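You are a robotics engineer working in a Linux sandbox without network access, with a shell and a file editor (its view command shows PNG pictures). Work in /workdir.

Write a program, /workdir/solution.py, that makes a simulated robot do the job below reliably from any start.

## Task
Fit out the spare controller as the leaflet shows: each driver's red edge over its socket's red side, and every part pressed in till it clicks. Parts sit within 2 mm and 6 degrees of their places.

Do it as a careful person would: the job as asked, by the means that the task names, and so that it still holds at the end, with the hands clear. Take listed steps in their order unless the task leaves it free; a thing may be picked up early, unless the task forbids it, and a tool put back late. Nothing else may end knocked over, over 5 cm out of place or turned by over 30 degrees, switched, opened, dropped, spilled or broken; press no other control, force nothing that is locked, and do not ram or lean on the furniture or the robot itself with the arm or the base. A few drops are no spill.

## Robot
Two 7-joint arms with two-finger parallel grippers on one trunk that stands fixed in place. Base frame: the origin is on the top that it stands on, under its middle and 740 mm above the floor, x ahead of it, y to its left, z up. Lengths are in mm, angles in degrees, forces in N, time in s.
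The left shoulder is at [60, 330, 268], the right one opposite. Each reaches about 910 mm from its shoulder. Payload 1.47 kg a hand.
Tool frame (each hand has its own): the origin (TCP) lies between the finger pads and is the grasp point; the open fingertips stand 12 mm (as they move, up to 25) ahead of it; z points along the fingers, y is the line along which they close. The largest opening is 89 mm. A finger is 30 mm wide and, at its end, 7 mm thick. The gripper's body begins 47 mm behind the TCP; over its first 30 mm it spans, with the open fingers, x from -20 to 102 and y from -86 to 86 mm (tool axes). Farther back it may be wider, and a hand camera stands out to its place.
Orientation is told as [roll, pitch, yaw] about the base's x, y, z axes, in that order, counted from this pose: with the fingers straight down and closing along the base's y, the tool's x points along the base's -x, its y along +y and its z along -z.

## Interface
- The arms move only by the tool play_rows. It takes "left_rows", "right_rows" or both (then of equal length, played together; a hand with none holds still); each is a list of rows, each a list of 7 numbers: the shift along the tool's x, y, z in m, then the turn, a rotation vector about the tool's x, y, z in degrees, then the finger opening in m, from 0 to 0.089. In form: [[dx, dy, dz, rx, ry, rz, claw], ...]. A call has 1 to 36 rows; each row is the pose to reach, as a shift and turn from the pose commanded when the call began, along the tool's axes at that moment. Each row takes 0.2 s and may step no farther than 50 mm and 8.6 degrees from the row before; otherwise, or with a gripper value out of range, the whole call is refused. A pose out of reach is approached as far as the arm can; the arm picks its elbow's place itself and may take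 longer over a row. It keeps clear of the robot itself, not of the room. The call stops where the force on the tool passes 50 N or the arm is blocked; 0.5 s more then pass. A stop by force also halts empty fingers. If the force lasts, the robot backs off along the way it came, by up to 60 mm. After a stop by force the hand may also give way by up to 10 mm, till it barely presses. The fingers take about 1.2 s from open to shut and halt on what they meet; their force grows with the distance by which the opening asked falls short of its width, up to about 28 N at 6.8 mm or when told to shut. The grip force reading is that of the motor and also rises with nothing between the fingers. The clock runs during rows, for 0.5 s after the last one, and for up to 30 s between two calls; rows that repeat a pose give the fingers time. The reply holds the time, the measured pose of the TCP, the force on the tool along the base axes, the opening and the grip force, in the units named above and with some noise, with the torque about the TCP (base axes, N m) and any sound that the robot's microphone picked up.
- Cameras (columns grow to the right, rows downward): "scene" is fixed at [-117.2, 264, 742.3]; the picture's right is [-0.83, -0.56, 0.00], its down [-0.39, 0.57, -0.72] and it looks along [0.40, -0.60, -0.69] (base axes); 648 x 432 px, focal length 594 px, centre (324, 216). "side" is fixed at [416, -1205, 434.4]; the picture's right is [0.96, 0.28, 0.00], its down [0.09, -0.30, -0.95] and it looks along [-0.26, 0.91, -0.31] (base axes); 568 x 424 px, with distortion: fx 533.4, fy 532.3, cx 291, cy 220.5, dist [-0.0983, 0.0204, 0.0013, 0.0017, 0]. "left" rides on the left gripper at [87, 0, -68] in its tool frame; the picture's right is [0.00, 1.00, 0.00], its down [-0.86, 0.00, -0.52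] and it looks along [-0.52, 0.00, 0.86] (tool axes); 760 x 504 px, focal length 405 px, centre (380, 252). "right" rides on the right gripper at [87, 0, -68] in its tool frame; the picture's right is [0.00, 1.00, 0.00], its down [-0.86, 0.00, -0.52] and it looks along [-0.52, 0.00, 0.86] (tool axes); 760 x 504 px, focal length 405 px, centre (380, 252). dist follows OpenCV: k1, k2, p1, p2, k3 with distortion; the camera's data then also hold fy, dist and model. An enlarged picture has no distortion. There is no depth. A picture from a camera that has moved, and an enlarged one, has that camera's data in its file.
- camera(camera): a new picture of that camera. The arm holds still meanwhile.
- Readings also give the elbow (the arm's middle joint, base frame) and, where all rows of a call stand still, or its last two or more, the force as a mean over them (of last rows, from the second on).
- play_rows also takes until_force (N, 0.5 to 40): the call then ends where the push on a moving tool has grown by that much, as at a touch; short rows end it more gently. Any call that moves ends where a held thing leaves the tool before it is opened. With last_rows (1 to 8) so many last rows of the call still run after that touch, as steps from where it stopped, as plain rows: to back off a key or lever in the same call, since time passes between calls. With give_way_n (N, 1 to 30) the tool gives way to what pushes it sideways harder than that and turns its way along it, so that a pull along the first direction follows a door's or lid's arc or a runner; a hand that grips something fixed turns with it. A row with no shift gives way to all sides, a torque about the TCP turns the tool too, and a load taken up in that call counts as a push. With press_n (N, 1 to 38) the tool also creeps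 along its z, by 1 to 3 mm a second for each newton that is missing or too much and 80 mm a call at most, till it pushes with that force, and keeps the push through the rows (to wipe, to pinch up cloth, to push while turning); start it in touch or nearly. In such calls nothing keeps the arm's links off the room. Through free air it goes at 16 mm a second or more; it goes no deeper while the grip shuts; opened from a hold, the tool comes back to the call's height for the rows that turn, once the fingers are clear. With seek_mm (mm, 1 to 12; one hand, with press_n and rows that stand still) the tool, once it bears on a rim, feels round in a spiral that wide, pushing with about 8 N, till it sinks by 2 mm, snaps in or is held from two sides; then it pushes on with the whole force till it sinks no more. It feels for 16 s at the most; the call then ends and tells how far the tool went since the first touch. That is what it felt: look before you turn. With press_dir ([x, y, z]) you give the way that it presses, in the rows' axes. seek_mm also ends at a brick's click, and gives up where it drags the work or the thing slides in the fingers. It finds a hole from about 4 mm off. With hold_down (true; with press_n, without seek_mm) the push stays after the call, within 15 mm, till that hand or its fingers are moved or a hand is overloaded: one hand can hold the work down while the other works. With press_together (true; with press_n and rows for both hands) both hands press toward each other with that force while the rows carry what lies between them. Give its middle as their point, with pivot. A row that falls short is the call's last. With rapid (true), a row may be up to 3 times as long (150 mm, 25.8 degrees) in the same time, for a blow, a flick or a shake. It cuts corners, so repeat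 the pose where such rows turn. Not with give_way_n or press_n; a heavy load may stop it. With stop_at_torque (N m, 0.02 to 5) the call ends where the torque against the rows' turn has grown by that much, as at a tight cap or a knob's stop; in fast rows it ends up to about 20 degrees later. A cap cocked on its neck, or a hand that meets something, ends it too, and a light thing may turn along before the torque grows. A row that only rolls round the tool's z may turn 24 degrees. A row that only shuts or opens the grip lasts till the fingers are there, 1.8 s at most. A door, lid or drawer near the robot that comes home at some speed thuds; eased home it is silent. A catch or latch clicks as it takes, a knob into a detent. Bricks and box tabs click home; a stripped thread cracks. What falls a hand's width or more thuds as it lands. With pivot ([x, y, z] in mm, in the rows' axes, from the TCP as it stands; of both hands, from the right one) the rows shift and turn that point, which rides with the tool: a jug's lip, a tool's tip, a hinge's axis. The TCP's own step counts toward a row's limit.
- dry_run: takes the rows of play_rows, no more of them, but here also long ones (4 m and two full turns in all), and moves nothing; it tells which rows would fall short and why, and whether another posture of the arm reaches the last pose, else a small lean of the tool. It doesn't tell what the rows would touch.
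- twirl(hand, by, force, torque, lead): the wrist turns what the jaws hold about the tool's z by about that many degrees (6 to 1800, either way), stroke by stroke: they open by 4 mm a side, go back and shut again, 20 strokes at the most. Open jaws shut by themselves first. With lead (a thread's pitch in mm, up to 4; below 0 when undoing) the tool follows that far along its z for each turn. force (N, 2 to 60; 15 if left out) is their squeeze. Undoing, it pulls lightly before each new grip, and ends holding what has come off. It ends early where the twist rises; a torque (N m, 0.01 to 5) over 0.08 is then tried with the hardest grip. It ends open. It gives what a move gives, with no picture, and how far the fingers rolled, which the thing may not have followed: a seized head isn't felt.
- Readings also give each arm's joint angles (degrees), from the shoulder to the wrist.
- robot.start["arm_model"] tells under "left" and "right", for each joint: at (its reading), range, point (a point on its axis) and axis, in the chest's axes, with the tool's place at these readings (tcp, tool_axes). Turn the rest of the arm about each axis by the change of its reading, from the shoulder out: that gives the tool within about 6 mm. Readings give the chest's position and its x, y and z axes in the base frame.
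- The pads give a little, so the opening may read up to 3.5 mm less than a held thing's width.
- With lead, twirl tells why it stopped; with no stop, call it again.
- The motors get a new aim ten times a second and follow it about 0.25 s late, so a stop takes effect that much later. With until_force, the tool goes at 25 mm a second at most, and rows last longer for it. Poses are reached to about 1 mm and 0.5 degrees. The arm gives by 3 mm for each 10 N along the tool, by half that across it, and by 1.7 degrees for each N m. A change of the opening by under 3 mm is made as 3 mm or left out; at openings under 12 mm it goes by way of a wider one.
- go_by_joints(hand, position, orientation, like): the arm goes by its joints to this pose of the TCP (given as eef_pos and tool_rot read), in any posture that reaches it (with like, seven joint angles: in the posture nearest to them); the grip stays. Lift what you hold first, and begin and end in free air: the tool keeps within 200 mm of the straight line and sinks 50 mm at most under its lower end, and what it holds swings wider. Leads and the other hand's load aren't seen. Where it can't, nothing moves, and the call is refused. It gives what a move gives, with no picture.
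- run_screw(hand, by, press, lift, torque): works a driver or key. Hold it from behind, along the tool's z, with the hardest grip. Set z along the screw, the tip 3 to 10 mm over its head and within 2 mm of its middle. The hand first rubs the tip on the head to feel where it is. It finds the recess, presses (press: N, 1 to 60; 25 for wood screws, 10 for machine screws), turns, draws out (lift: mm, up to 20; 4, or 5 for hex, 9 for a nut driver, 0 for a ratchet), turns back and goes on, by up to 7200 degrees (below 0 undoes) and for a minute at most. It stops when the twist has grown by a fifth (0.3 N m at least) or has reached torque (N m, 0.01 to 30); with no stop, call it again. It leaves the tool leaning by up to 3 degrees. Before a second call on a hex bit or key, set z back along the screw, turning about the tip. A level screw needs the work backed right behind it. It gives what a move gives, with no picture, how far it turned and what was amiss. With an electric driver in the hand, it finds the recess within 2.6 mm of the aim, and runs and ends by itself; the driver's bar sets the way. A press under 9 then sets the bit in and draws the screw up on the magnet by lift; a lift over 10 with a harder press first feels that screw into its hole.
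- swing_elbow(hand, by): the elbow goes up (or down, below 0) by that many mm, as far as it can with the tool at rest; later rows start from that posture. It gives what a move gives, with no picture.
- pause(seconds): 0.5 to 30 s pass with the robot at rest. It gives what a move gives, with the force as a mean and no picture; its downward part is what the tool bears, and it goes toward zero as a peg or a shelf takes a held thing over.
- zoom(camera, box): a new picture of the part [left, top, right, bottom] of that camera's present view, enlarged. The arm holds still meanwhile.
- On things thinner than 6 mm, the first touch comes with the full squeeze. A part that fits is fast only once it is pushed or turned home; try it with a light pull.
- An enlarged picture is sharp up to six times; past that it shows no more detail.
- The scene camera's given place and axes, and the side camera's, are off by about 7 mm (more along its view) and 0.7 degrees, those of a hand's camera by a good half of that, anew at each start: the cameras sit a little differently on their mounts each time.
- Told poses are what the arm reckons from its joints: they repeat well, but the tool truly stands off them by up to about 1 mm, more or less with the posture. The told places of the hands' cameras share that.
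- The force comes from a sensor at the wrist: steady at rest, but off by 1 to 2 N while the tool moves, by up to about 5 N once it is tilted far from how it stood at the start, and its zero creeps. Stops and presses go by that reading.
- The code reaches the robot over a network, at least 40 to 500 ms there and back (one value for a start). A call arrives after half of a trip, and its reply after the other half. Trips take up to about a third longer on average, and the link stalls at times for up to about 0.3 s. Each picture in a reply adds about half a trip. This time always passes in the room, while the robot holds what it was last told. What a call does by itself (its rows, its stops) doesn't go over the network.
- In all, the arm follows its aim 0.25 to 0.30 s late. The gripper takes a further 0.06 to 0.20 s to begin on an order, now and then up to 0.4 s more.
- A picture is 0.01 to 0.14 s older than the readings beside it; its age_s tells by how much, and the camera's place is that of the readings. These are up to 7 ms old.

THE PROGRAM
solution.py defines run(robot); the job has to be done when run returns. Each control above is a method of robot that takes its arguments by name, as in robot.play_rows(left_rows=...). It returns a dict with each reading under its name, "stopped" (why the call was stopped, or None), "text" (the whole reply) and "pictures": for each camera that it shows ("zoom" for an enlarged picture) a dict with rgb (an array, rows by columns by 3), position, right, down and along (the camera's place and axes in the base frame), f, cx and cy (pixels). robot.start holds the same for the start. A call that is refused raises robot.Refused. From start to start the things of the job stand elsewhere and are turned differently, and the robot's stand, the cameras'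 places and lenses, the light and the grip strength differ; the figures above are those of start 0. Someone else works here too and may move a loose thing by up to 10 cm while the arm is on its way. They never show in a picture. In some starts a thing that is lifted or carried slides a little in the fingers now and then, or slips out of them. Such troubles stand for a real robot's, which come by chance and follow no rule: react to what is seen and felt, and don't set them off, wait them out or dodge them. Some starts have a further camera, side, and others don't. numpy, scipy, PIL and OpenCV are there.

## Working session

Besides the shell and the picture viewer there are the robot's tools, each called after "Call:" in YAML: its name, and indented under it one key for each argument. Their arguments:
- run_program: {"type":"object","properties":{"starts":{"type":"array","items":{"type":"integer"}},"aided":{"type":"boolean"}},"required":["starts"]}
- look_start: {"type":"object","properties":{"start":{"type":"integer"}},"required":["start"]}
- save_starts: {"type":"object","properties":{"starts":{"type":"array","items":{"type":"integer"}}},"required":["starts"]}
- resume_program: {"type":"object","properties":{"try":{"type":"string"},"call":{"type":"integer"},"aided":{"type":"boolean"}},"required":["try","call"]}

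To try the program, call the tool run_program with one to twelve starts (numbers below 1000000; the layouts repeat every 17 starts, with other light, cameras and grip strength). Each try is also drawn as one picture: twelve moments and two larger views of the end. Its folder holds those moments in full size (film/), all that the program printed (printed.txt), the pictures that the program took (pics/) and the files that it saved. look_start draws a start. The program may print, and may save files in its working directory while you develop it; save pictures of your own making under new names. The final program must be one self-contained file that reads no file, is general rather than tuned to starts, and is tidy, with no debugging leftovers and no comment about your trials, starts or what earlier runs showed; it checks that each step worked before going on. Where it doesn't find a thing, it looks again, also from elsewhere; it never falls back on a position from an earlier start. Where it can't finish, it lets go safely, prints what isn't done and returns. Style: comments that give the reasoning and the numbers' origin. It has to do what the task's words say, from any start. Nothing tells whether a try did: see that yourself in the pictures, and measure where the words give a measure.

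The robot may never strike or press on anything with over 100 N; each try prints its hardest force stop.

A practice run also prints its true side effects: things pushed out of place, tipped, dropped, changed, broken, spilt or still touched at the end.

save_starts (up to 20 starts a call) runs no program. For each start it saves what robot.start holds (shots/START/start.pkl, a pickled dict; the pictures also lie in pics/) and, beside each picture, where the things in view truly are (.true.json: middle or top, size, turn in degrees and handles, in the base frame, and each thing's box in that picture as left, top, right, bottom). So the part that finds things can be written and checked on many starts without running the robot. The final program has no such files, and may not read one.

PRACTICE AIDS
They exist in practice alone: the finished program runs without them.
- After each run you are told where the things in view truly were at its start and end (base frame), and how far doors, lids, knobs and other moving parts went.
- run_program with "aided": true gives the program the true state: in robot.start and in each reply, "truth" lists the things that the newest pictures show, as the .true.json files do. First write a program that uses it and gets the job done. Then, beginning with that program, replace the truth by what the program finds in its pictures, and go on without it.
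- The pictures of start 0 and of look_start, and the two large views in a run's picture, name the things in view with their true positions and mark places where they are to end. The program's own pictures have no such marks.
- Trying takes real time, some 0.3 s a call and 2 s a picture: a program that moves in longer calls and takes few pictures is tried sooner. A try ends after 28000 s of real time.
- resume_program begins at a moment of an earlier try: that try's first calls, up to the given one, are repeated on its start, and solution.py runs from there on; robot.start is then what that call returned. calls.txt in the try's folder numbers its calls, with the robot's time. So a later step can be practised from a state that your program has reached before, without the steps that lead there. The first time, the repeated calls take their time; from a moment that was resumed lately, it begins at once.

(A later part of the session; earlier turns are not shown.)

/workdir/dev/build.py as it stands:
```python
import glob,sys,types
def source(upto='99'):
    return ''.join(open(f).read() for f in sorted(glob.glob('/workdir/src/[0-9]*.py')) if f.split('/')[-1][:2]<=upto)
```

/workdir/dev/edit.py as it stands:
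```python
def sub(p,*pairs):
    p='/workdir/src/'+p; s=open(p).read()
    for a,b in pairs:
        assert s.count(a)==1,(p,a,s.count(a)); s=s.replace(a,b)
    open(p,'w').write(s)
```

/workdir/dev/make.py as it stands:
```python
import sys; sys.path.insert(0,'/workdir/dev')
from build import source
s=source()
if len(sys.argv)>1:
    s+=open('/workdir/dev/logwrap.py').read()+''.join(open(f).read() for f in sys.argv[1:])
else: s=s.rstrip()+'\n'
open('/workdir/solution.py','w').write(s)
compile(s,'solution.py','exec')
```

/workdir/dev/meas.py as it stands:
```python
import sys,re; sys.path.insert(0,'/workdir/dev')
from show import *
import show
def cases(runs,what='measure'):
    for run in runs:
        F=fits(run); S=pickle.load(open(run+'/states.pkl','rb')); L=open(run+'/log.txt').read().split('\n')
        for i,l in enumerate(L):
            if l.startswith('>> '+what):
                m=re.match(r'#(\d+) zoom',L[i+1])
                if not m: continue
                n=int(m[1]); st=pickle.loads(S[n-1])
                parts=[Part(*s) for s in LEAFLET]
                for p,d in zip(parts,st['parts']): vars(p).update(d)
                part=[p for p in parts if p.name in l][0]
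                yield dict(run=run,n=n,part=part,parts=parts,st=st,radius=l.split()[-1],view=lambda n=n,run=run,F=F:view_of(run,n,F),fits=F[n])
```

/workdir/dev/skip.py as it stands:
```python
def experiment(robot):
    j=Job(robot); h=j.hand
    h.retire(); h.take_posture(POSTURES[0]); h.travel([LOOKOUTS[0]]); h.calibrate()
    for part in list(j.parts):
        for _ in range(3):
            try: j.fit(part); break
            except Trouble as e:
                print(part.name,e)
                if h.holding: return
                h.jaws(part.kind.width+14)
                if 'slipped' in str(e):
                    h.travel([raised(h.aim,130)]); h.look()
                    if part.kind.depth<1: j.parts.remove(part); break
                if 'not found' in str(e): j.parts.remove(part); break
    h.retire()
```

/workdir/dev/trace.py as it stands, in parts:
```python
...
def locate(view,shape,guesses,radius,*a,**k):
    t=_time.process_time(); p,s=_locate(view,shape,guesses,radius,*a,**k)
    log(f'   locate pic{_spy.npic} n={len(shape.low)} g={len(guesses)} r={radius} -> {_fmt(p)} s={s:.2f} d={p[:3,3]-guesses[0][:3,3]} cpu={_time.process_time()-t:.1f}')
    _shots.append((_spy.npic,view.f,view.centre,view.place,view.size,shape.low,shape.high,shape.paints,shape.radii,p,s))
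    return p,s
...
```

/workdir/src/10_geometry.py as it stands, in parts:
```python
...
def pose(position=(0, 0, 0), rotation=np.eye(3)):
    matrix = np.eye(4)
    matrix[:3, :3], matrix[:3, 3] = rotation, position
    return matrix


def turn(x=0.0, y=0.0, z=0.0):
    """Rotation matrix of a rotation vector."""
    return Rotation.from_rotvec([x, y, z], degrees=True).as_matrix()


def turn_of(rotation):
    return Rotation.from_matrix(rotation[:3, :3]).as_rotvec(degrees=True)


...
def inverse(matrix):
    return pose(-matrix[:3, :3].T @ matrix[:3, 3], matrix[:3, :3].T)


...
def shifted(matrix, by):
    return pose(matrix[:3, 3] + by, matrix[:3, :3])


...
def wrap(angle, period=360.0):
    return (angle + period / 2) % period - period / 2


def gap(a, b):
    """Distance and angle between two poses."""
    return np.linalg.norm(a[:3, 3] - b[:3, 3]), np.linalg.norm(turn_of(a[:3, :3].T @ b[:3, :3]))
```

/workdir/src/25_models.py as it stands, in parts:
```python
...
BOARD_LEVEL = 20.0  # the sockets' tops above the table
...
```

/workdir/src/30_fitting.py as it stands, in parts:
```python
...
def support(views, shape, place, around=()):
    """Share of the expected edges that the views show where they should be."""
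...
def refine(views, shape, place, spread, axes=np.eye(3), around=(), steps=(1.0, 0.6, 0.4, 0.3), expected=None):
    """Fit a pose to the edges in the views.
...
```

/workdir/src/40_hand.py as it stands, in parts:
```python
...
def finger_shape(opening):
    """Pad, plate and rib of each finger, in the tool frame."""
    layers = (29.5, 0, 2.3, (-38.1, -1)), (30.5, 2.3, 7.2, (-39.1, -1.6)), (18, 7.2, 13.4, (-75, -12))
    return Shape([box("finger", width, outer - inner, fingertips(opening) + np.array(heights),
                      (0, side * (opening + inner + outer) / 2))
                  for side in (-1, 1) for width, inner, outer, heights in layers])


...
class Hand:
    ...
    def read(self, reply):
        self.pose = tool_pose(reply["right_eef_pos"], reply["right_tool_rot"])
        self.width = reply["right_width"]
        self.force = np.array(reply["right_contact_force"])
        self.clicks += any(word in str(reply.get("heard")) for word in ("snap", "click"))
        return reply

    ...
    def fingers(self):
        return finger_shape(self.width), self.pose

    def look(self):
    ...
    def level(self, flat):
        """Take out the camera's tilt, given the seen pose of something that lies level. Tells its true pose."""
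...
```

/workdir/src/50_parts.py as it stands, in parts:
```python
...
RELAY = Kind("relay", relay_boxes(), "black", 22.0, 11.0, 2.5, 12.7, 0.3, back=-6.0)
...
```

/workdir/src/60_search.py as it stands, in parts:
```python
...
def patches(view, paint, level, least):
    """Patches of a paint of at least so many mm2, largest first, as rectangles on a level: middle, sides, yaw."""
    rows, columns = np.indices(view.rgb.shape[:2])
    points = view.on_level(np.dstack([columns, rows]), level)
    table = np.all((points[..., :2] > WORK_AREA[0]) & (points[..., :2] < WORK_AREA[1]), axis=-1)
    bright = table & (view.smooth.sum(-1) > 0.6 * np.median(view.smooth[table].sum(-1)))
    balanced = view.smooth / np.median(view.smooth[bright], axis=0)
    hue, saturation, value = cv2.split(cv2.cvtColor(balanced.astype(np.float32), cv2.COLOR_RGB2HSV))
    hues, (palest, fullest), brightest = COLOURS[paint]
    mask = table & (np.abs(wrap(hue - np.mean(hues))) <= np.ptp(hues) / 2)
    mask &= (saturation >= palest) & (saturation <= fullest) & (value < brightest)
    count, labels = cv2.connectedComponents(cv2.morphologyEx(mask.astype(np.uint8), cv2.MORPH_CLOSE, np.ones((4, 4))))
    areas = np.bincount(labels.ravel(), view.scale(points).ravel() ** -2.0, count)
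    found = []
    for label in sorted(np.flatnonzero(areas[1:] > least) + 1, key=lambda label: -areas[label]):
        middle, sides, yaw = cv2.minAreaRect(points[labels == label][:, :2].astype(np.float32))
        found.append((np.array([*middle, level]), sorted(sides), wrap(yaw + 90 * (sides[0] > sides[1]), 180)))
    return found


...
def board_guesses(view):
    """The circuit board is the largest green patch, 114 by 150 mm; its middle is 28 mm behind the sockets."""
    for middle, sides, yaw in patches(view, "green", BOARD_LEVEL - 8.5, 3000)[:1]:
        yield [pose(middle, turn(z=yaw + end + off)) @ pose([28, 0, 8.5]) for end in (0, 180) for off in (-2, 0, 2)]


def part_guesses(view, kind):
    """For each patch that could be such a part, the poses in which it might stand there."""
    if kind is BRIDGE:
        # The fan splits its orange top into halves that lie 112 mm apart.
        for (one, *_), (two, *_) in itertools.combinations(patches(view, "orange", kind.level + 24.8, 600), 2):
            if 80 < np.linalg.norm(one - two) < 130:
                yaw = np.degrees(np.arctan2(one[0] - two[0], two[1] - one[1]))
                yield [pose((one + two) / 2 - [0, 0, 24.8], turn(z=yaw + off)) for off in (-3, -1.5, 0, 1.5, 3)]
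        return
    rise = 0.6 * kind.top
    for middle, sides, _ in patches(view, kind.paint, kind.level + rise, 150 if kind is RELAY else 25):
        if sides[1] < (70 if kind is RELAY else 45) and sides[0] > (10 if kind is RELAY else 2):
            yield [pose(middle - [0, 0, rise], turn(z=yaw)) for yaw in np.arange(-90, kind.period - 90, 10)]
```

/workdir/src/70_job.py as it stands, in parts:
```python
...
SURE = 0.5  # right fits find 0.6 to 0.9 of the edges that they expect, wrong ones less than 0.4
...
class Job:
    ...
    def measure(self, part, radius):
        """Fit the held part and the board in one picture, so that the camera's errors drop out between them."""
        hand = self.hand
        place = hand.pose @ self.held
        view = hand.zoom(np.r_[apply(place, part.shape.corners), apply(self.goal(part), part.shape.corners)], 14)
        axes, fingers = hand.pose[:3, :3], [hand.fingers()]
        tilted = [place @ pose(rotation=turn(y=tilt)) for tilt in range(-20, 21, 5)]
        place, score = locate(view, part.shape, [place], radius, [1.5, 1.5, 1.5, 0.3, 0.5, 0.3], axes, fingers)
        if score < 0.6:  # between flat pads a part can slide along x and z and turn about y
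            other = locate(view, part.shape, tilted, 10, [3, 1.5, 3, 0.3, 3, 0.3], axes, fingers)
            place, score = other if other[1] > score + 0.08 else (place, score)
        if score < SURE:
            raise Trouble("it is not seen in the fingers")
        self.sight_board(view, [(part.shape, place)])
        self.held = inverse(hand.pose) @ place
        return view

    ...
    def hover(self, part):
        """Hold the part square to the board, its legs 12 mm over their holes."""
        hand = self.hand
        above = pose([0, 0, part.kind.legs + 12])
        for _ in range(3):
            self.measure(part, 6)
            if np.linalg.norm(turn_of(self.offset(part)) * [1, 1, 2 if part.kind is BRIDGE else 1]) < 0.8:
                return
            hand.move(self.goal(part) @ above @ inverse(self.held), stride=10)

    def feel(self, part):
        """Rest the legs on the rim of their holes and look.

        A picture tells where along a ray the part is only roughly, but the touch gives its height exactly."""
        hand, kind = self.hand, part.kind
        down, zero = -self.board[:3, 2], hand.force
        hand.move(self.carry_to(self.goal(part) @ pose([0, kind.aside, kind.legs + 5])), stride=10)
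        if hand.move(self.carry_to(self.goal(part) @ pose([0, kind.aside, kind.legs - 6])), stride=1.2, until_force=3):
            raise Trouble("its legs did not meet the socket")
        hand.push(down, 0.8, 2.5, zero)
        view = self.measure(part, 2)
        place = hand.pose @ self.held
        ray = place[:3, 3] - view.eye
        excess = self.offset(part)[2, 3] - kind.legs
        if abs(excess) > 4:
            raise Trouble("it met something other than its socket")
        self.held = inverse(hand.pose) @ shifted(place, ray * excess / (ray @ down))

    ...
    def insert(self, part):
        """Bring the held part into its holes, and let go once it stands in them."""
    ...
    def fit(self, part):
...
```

View /tmp/s.png

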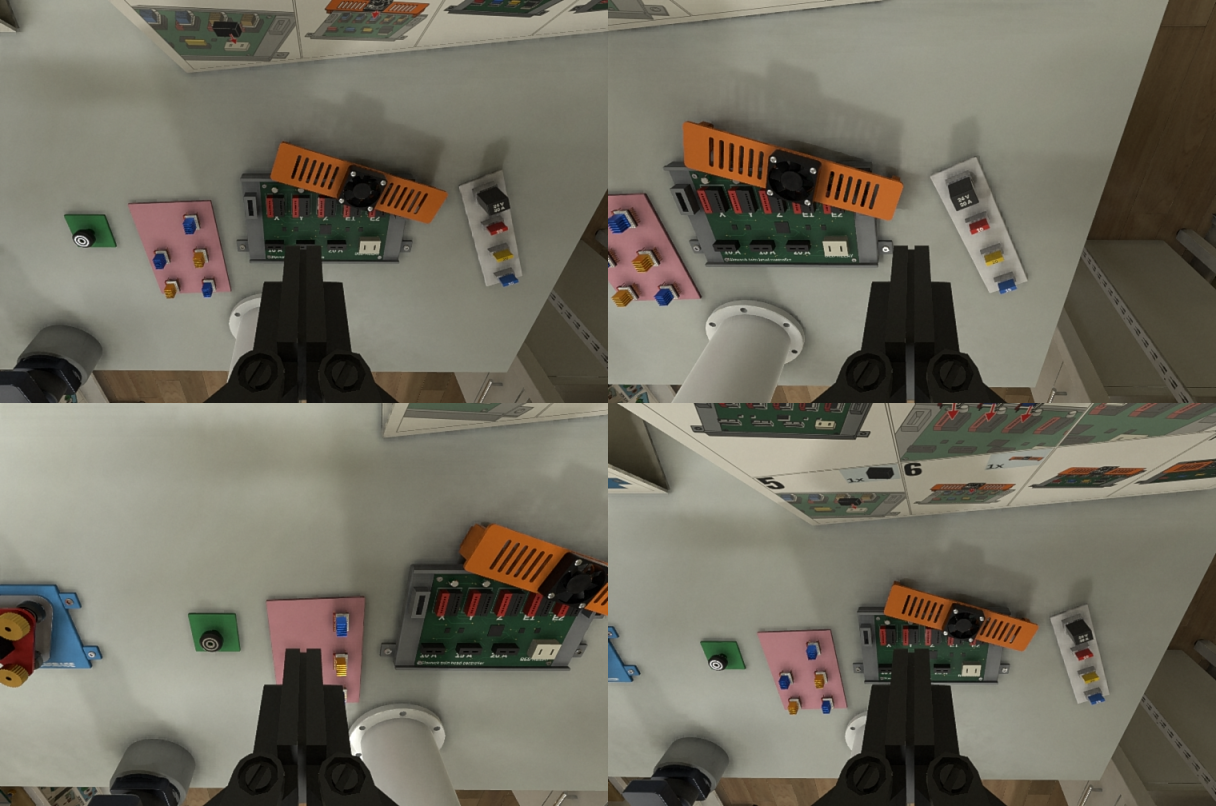

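```bash
cd /workdir && cat > /tmp/e.py <<'E'
exec(open('/workdir/dev/edit.py').read())
sub('60_search.py',
('''    """Patches of a paint of at least so many mm2, largest first, as rectangles on a level: middle, sides, yaw."""''',
 '''    """Patches of a paint of at least so many mm2, largest first, each as the corners of its outline on a level."""'''),
('''    found = []
    for label in sorted(np.flatnonzero(areas[1:] > least) + 1, key=lambda label: -areas[label]):
        middle, sides, yaw = cv2.minAreaRect(points[labels == label][:, :2].astype(np.float32))
        found.append((np.array([*middle, level]), sorted(sides), wrap(yaw + 90 * (sides[0] > sides[1]), 180)))
    return found
''','''    order = sorted(np.flatnonzero(areas[1:] > least) + 1, key=lambda label: -areas[label])
    return [cv2.convexHull(points[labels == label][:, :2].astype(np.float32))[:, 0] for label in order]


def rectangle(outline, size):
    """The rectangle round an outline that is most like `size` (x, y), even with a corner hidden: middle, yaw, misfit."""
    fits = []
    for yaw in range(-90, 90):
        axes = turn(z=yaw)[:2, :2]
        low, high = (outline @ axes).min(0), (outline @ axes).max(0)
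        fits.append((axes @ (low + high) / 2, yaw, np.abs(high - low - size).sum()))
    return min(fits, key=lambda fit: fit[2])
'''),
('''    for middle, sides, yaw in patches(view, "green", BOARD_LEVEL - 8.5, 3000)[:1]:
        yield [pose(middle, turn(z=yaw + end + off)) @ pose([28, 0, 8.5]) for end in (0, 180) for off in (-2, 0, 2)]
''','''    for outline in patches(view, "green", BOARD_LEVEL - 8.5, 3000)[:1]:
        middle, yaw, _ = rectangle(outline, (114, 150))
        yield [pose([*middle, BOARD_LEVEL], turn(z=yaw + end + off)) @ pose([28, 0, 0])
               for end in (0, 180) for off in (-3, -1.5, 0, 1.5, 3)]
'''),
('''        # The fan splits its orange top into halves that lie 112 mm apart.
        for (one, *_), (two, *_) in itertools.combinations(patches(view, "orange", kind.level + 24.8, 600), 2):
            if 80 < np.linalg.norm(one - two) < 130:
                yaw = np.degrees(np.arctan2(one[0] - two[0], two[1] - one[1]))
                yield [pose((one + two) / 2 - [0, 0, 24.8], turn(z=yaw + off)) for off in (-3, -1.5, 0, 1.5, 3)]
        return
''','''        # The fan may split its orange top in two.
        for pair in itertools.combinations_with_replacement(patches(view, "orange", kind.level + 24.8, 600), 2):
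            middle, yaw, misfit = rectangle(np.vstack(pair), (42, 184))
            if misfit < 35:
                yield [pose([*middle, kind.level], turn(z=yaw + off)) for off in (-3, -1.5, 0, 1.5, 3)]
        return
'''),
('''    for middle, sides, _ in patches(view, kind.paint, kind.level + rise, 150 if kind is RELAY else 25):
        if sides[1] < (70 if kind is RELAY else 45) and sides[0] > (10 if kind is RELAY else 2):
            yield [pose(middle - [0, 0, rise], turn(z=yaw)) for yaw in np.arange(-90, kind.period - 90, 10)]
''','''    for outline in patches(view, kind.paint, kind.level + rise, 150 if kind is RELAY else 25):
        middle, sides, _ = cv2.minAreaRect(outline)
        if max(sides) < (70 if kind is RELAY else 45) and min(sides) > (10 if kind is RELAY else 2):
            yield [pose([*middle, kind.level], turn(z=yaw)) for yaw in np.arange(-90, kind.period - 90, 10)]
'''))
sub('40_hand.py',('''        return finger_shape(self.width), self.pose
''','''        return finger_shape(self.width - (1.1 if self.holding else 0)), self.pose  # squeezed pads sink 0.55 mm each
'''))
sub('70_job.py',('''        axes, fingers = hand.pose[:3, :3], [hand.fingers()]
        tilted = [place @ pose(rotation=turn(y=tilt)) for tilt in range(-20, 21, 5)]
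        place, score = locate(view, part.shape, [place], radius, [1.5, 1.5, 1.5, 0.3, 0.5, 0.3], axes, fingers)
        if score < 0.6:  # between flat pads a part can slide along x and z and turn about y
            other = locate(view, part.shape, tilted, 10, [3, 1.5, 3, 0.3, 3, 0.3], axes, fingers)
            place, score = other if other[1] > score + 0.08 else (place, score)
        if score < SURE:
''','''        place, score = find_held(view, part.shape, place, hand.fingers(), radius)
        if score < SURE:
'''),('self.measure(part, 6)','self.measure(part, 4)'),('self.measure(part, 2)','self.measure(part, 1)'))
s=open('/workdir/src/60_search.py').read()
s=s.rstrip()+'''


def find_held(view, shape, expected, fingers, radius):
    """Pose and support of a part between flat pads, where it can only slide along x and z and turn about y.

    A heat sink fits nearly as well one fin further on, so each half mm is tried, and the nearer of equals wins."""
    axes = fingers[1][:3, :3]

    def best(guesses, tilt):
        places = [refine([view], shape, guess, [1.5, 0.05, 1.5, 0.1, tilt, 0.1], axes, [fingers], (0.6, 0.4, 0.3))
                  for guess in guesses]
        return max(((place, support([view], shape, place, [fingers]) - 0.01 * gap(place, expected)[0])
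                    for place in places), key=lambda fit: fit[1])

    return best([shifted(expected, axes[:, 0] * x) for x in np.arange(-radius, radius + 0.1, 0.5)], 0.5)


'''
open('/workdir/src/60_search.py','w').write(s)
E
python3 /tmp/e.py; cat > /tmp/t2.py <<'E'
import sys; sys.path.insert(0,'/workdir/dev')
from meas import *
runs=sorted(glob.glob('runs/020_*'))+sorted(glob.glob('runs/018_start[038]'))
runs=runs[int(sys.argv[1])::2]
for c in cases(runs):
    if c['radius']!='6': continue
    h=c['st']['hand']; held=c['st']['job']['held']; p=c['part']
    v=c['view'](); place=h['pose']@held; fing=[(finger_shape(h['width']-1.1),h['pose'])]; A=h['pose'][:3,:3]
    R=[]
    for dx in np.arange(-4,4.1,.5):
        r=refine([v],p.shape,shifted(place,A[:,0]*dx),[1.5,.05,1.5,.1,3,.1],A,fing,steps=(.6,.4,.3))
        R.append((support([v],p.shape,r,fing),(inverse(h['pose'])@r)[:3,3]-held[:3,3],turn_of(inverse(place)@r)[1]))
    R.sort(key=lambda r:-r[0])
    ray=A.T@(place[:3,3]-v.eye); ray/=np.linalg.norm(ray)
    alt=[r for r in R if np.linalg.norm(np.cross(r[1]-R[0][1],ray))>0.5][0]
    print(c['run'][5:],c['n'],p.name[:6],f'{R[0][0]:.2f}',R[0][1][[0,2]].round(1),f'{R[0][2]:.1f} alt {alt[0]:.2f}',end=' | ')
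E
python3 /tmp/t2.py 0 > /tmp/o1 & python3 /tmp/t2.py 1 > /tmp/o2; wait; cat /tmp/o1 /tmp/o2 | sed 's/0[12][08]_start//g'
```

```text
1 31 blue d 0.80 [ 0.2 -0. ] -0.2 alt 0.70 | 1 76 blue d 0.90 [-0.2  0. ] -0.5 alt 0.77 | 1 78 blue d 0.81 [-0.7  0.6] 0.1 alt 0.68 | 2 31 blue d 0.79 [-0.  -0.1] -0.7 alt 0.74 | 2 59 blue d 0.89 [-0.  -0.2] -0.2 alt 0.74 | 2 88 blue d 0.89 [ 0.4 -0.1] -0.2 alt 0.73 | 2 116 gold d 0.78 [-0.5 -0.3] -0.2 alt 0.71 | 2 157 gold d 0.86 [-0.  -0.2] -0.1 alt 0.69 | 2 187 red fu 0.67 [-0.   0.5] 0.9 alt 0.46 | 2 218 blue f 0.86 [0.3 0.3] 0.3 alt 0.46 | 2 249 yellow 0.64 [-0.2  0.2] 0.3 alt 0.36 | 2 280 relay  0.89 [ 0.7 -0.4] -0.2 alt 0.51 | 2 323 fan br 0.67 [ 0.3 -0.2] -0.0 alt 0.33 | 5 32 blue d 0.81 [ 0.1 -0.2] 0.3 alt 0.70 | 5 76 blue d 0.89 [-0.  -0.1] -0.1 alt 0.76 | 5 119 blue d 0.80 [ 0.3 -0.1] -0.1 alt 0.69 | 5 149 gold d 0.90 [ 0.  -0.3] 0.1 alt 0.75 | 5 178 gold d 0.87 [ 0.3 -0. ] 0.0 alt 0.71 | 5 207 red fu 0.73 [0.5 0.1] 1.6 alt 0.44 | 5 238 blue f 0.81 [-0.2  0.3] 0.6 alt 0.41 | 5 281 yellow 0.71 [-0.2  0.2] 1.7 alt 0.41 | 5 313 relay  0.93 [ 0.3 -0.1] 0.0 alt 0.49 | 5 357 fan br 0.62 [-0.2 -0.1] -0.3 alt 0.33 | 7 31 blue d 0.94 [-0.2 -0.2] -0.1 alt 0.77 | 7 59 blue d 0.92 [-0.  -0.1] 0.1 alt 0.77 | 7 87 blue d 0.86 [ 0.2 -0.1] -0.0 alt 0.75 | 7 116 gold d 0.85 [-0.1 -0.2] 0.2 alt 0.75 | 7 143 gold d 0.84 [ 0.  -0.2] -0.4 alt 0.68 | 7 184 red fu 0.72 [-1.   0.5] 1.2 alt 0.54 | 7 216 blue f 0.72 [0.3 0.4] 1.9 alt 0.48 | 7 247 yellow 0.71 [0.6 0.3] 1.8 alt 0.37 | 7 276 relay  0.83 [-0.1  0.2] -0.1 alt 0.41 | 7 319 fan br 0.59 [-0.1 -0.1] 0.2 alt 0.29 | 7 336 fan br 0.62 [ 0.2 -0.3] -0.0 alt 0.30 | 0 31 blue d 0.93 [-0.3 -0.4] -0.6 alt 0.79 | 0 75 blue d 0.88 [ 0.1 -0.7] -0.8 alt 0.78 | 0 119 blue d 0.85 [-0.3 -0.3] -1.0 alt 0.70 | 0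 148 gold d 0.84 [0.6 1.1] -0.4 alt 0.67 | 0 188 gold d 0.76 [ 0.1 -0.1] -0.1 alt 0.59 | 0 215 red fu 0.69 [1.6 0.2] 1.1 alt 0.42 | 0 243 blue f 0.65 [-0.2  0.4] -0.6 alt 0.47 | 0 245 blue f 0.74 [-0.7  0.5] 0.6 alt 0.42 | 0 274 yellow 0.66 [0.4 1. ] -0.7 alt 0.40 | 8 32 blue d 0.81 [ 0.3 -0.3] 0.0 alt 0.71 | 8 73 blue d 0.69 [ 0.4 -0.2] -0.5 alt 0.64 | 8 101 blue d 0.85 [ 0.5 -0.4] 0.0 alt 0.75 | 8 128 gold d 0.90 [ 0.5 -0. ] -0.3 alt 0.71 | 8 155 gold d 0.87 [ 0.3 -0.2] -0.4 alt 0.73 | 8 183 red fu 0.75 [-0.7  0.7] 0.8 alt 0.42 | 8 223 blue f 0.72 [1.4 0.8] 1.4 alt 0.59 | 8 266 yellow 0.74 [0.  0.6] -0.9 alt 0.38 | 8 296 relay  0.91 [-0.4 -0.1] -0.1 alt 0.49 | 8 338 fan br 0.66 [-0.3 -0.2] 0.3 alt 0.31 | 10 44 blue d 0.80 [ 0.4 -0.2] 0.2 alt 0.74 | 10 73 blue d 0.84 [0.9 0.8] -0.4 alt 0.74 | 10 114 blue d 0.93 [ 0.  -0.1] 0.1 alt 0.73 | 10 159 gold d 0.83 [0.3 0.1] -0.1 alt 0.73 | 4 31 blue d 0.81 [ 0.3 -0.5] 0.0 alt 0.71 | 4 81 blue d 0.84 [ 0.3 -0.1] 0.2 alt 0.71 | 4 110 blue d 0.88 [-0.3 -0.1] 0.4 alt 0.73 | 4 152 gold d 0.86 [ 0.1 -0.1] 0.3 alt 0.72 | 4 181 gold d 0.89 [ 0.2 -0.5] 0.2 alt 0.70 | 4 210 red fu 0.70 [-0.2  0.4] 1.9 alt 0.46 | 4 240 blue f 0.75 [-0.2  0.6] -1.5 alt 0.43 | 4 270 yellow 0.70 [-0.3  0.2] -0.8 alt 0.32 | 4 300 relay  0.91 [ 0.3 -0.8] 1.5 alt 0.55 | 4 343 fan br 0.55 [-0.2 -0.3] -0.0 alt 0.25 | 6 31 blue d 0.85 [ 0.1 -0. ] -0.2 alt 0.76 | 6 60 blue d 0.88 [ 0.4 -0.2] -0.2 alt 0.75 | 6 89 blue d 0.90 [-0.  -0.7] -0.1 alt 0.75 | 6 131 gold d 0.92 [ 0.1 -0.2] -0.1 alt 0.72 | 6 172 gold d 0.88 [-0.1  0. ] -0.2 alt 0.73 | 6 200 red fu 0.80 [-0.3  0.6] 1.2 alt 0.45 | 6 230 blue f 0.75 [0.1 0.1] 0.6 alt 0.50 | 6 259 yellow 0.69 [-0.9  0.2] -0.8 alt 0.36 | 6 288 relay  0.83 [-0.2  0.7] -2.4 alt 0.51 | 6 331 fan br 0.62 [-0.1  0.1] 0.2 alt 0.29 | 9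 31 blue d 0.87 [-0.1 -0.1] -0.5 alt 0.68 | 9 60 blue d 0.87 [ 0.  -0.3] -0.1 alt 0.75 | 9 102 blue d 0.91 [-0.2 -0. ] -0.6 alt 0.77 | 3 55 blue d 0.85 [ 0.3 -0.3] -0.0 alt 0.69 | 3 82 blue d 0.90 [0.4 0.1] -0.2 alt 0.71 | 3 122 blue d 0.85 [ 0.  -0.4] 0.1 alt 0.73 | 3 162 gold d 0.87 [-0.1 -0.3] -0.1 alt 0.71 | 3 204 gold d 0.88 [0.3 0.2] -0.5 alt 0.70 | 3 232 red fu 0.80 [-0.   0.5] 1.2 alt 0.46 | 3 272 blue f 0.83 [0.5 0.2] 1.0 alt 0.54 | 3 301 yellow 0.68 [0.  0.2] 0.7 alt 0.46 | 3 329 relay  0.93 [0.  0.6] -2.5 alt 0.49 | 3 344 relay  0.93 [ 0.7 -0.9] -0.1 alt 0.51 | 
```

```bash
cd /workdir && sed -i "s/c\['radius'\]!='6'/c['radius'] not in '46'/" /tmp/t2.py && python3 dev/make.py dev/trace.py dev/skip.py
```

```text
(no output)
```

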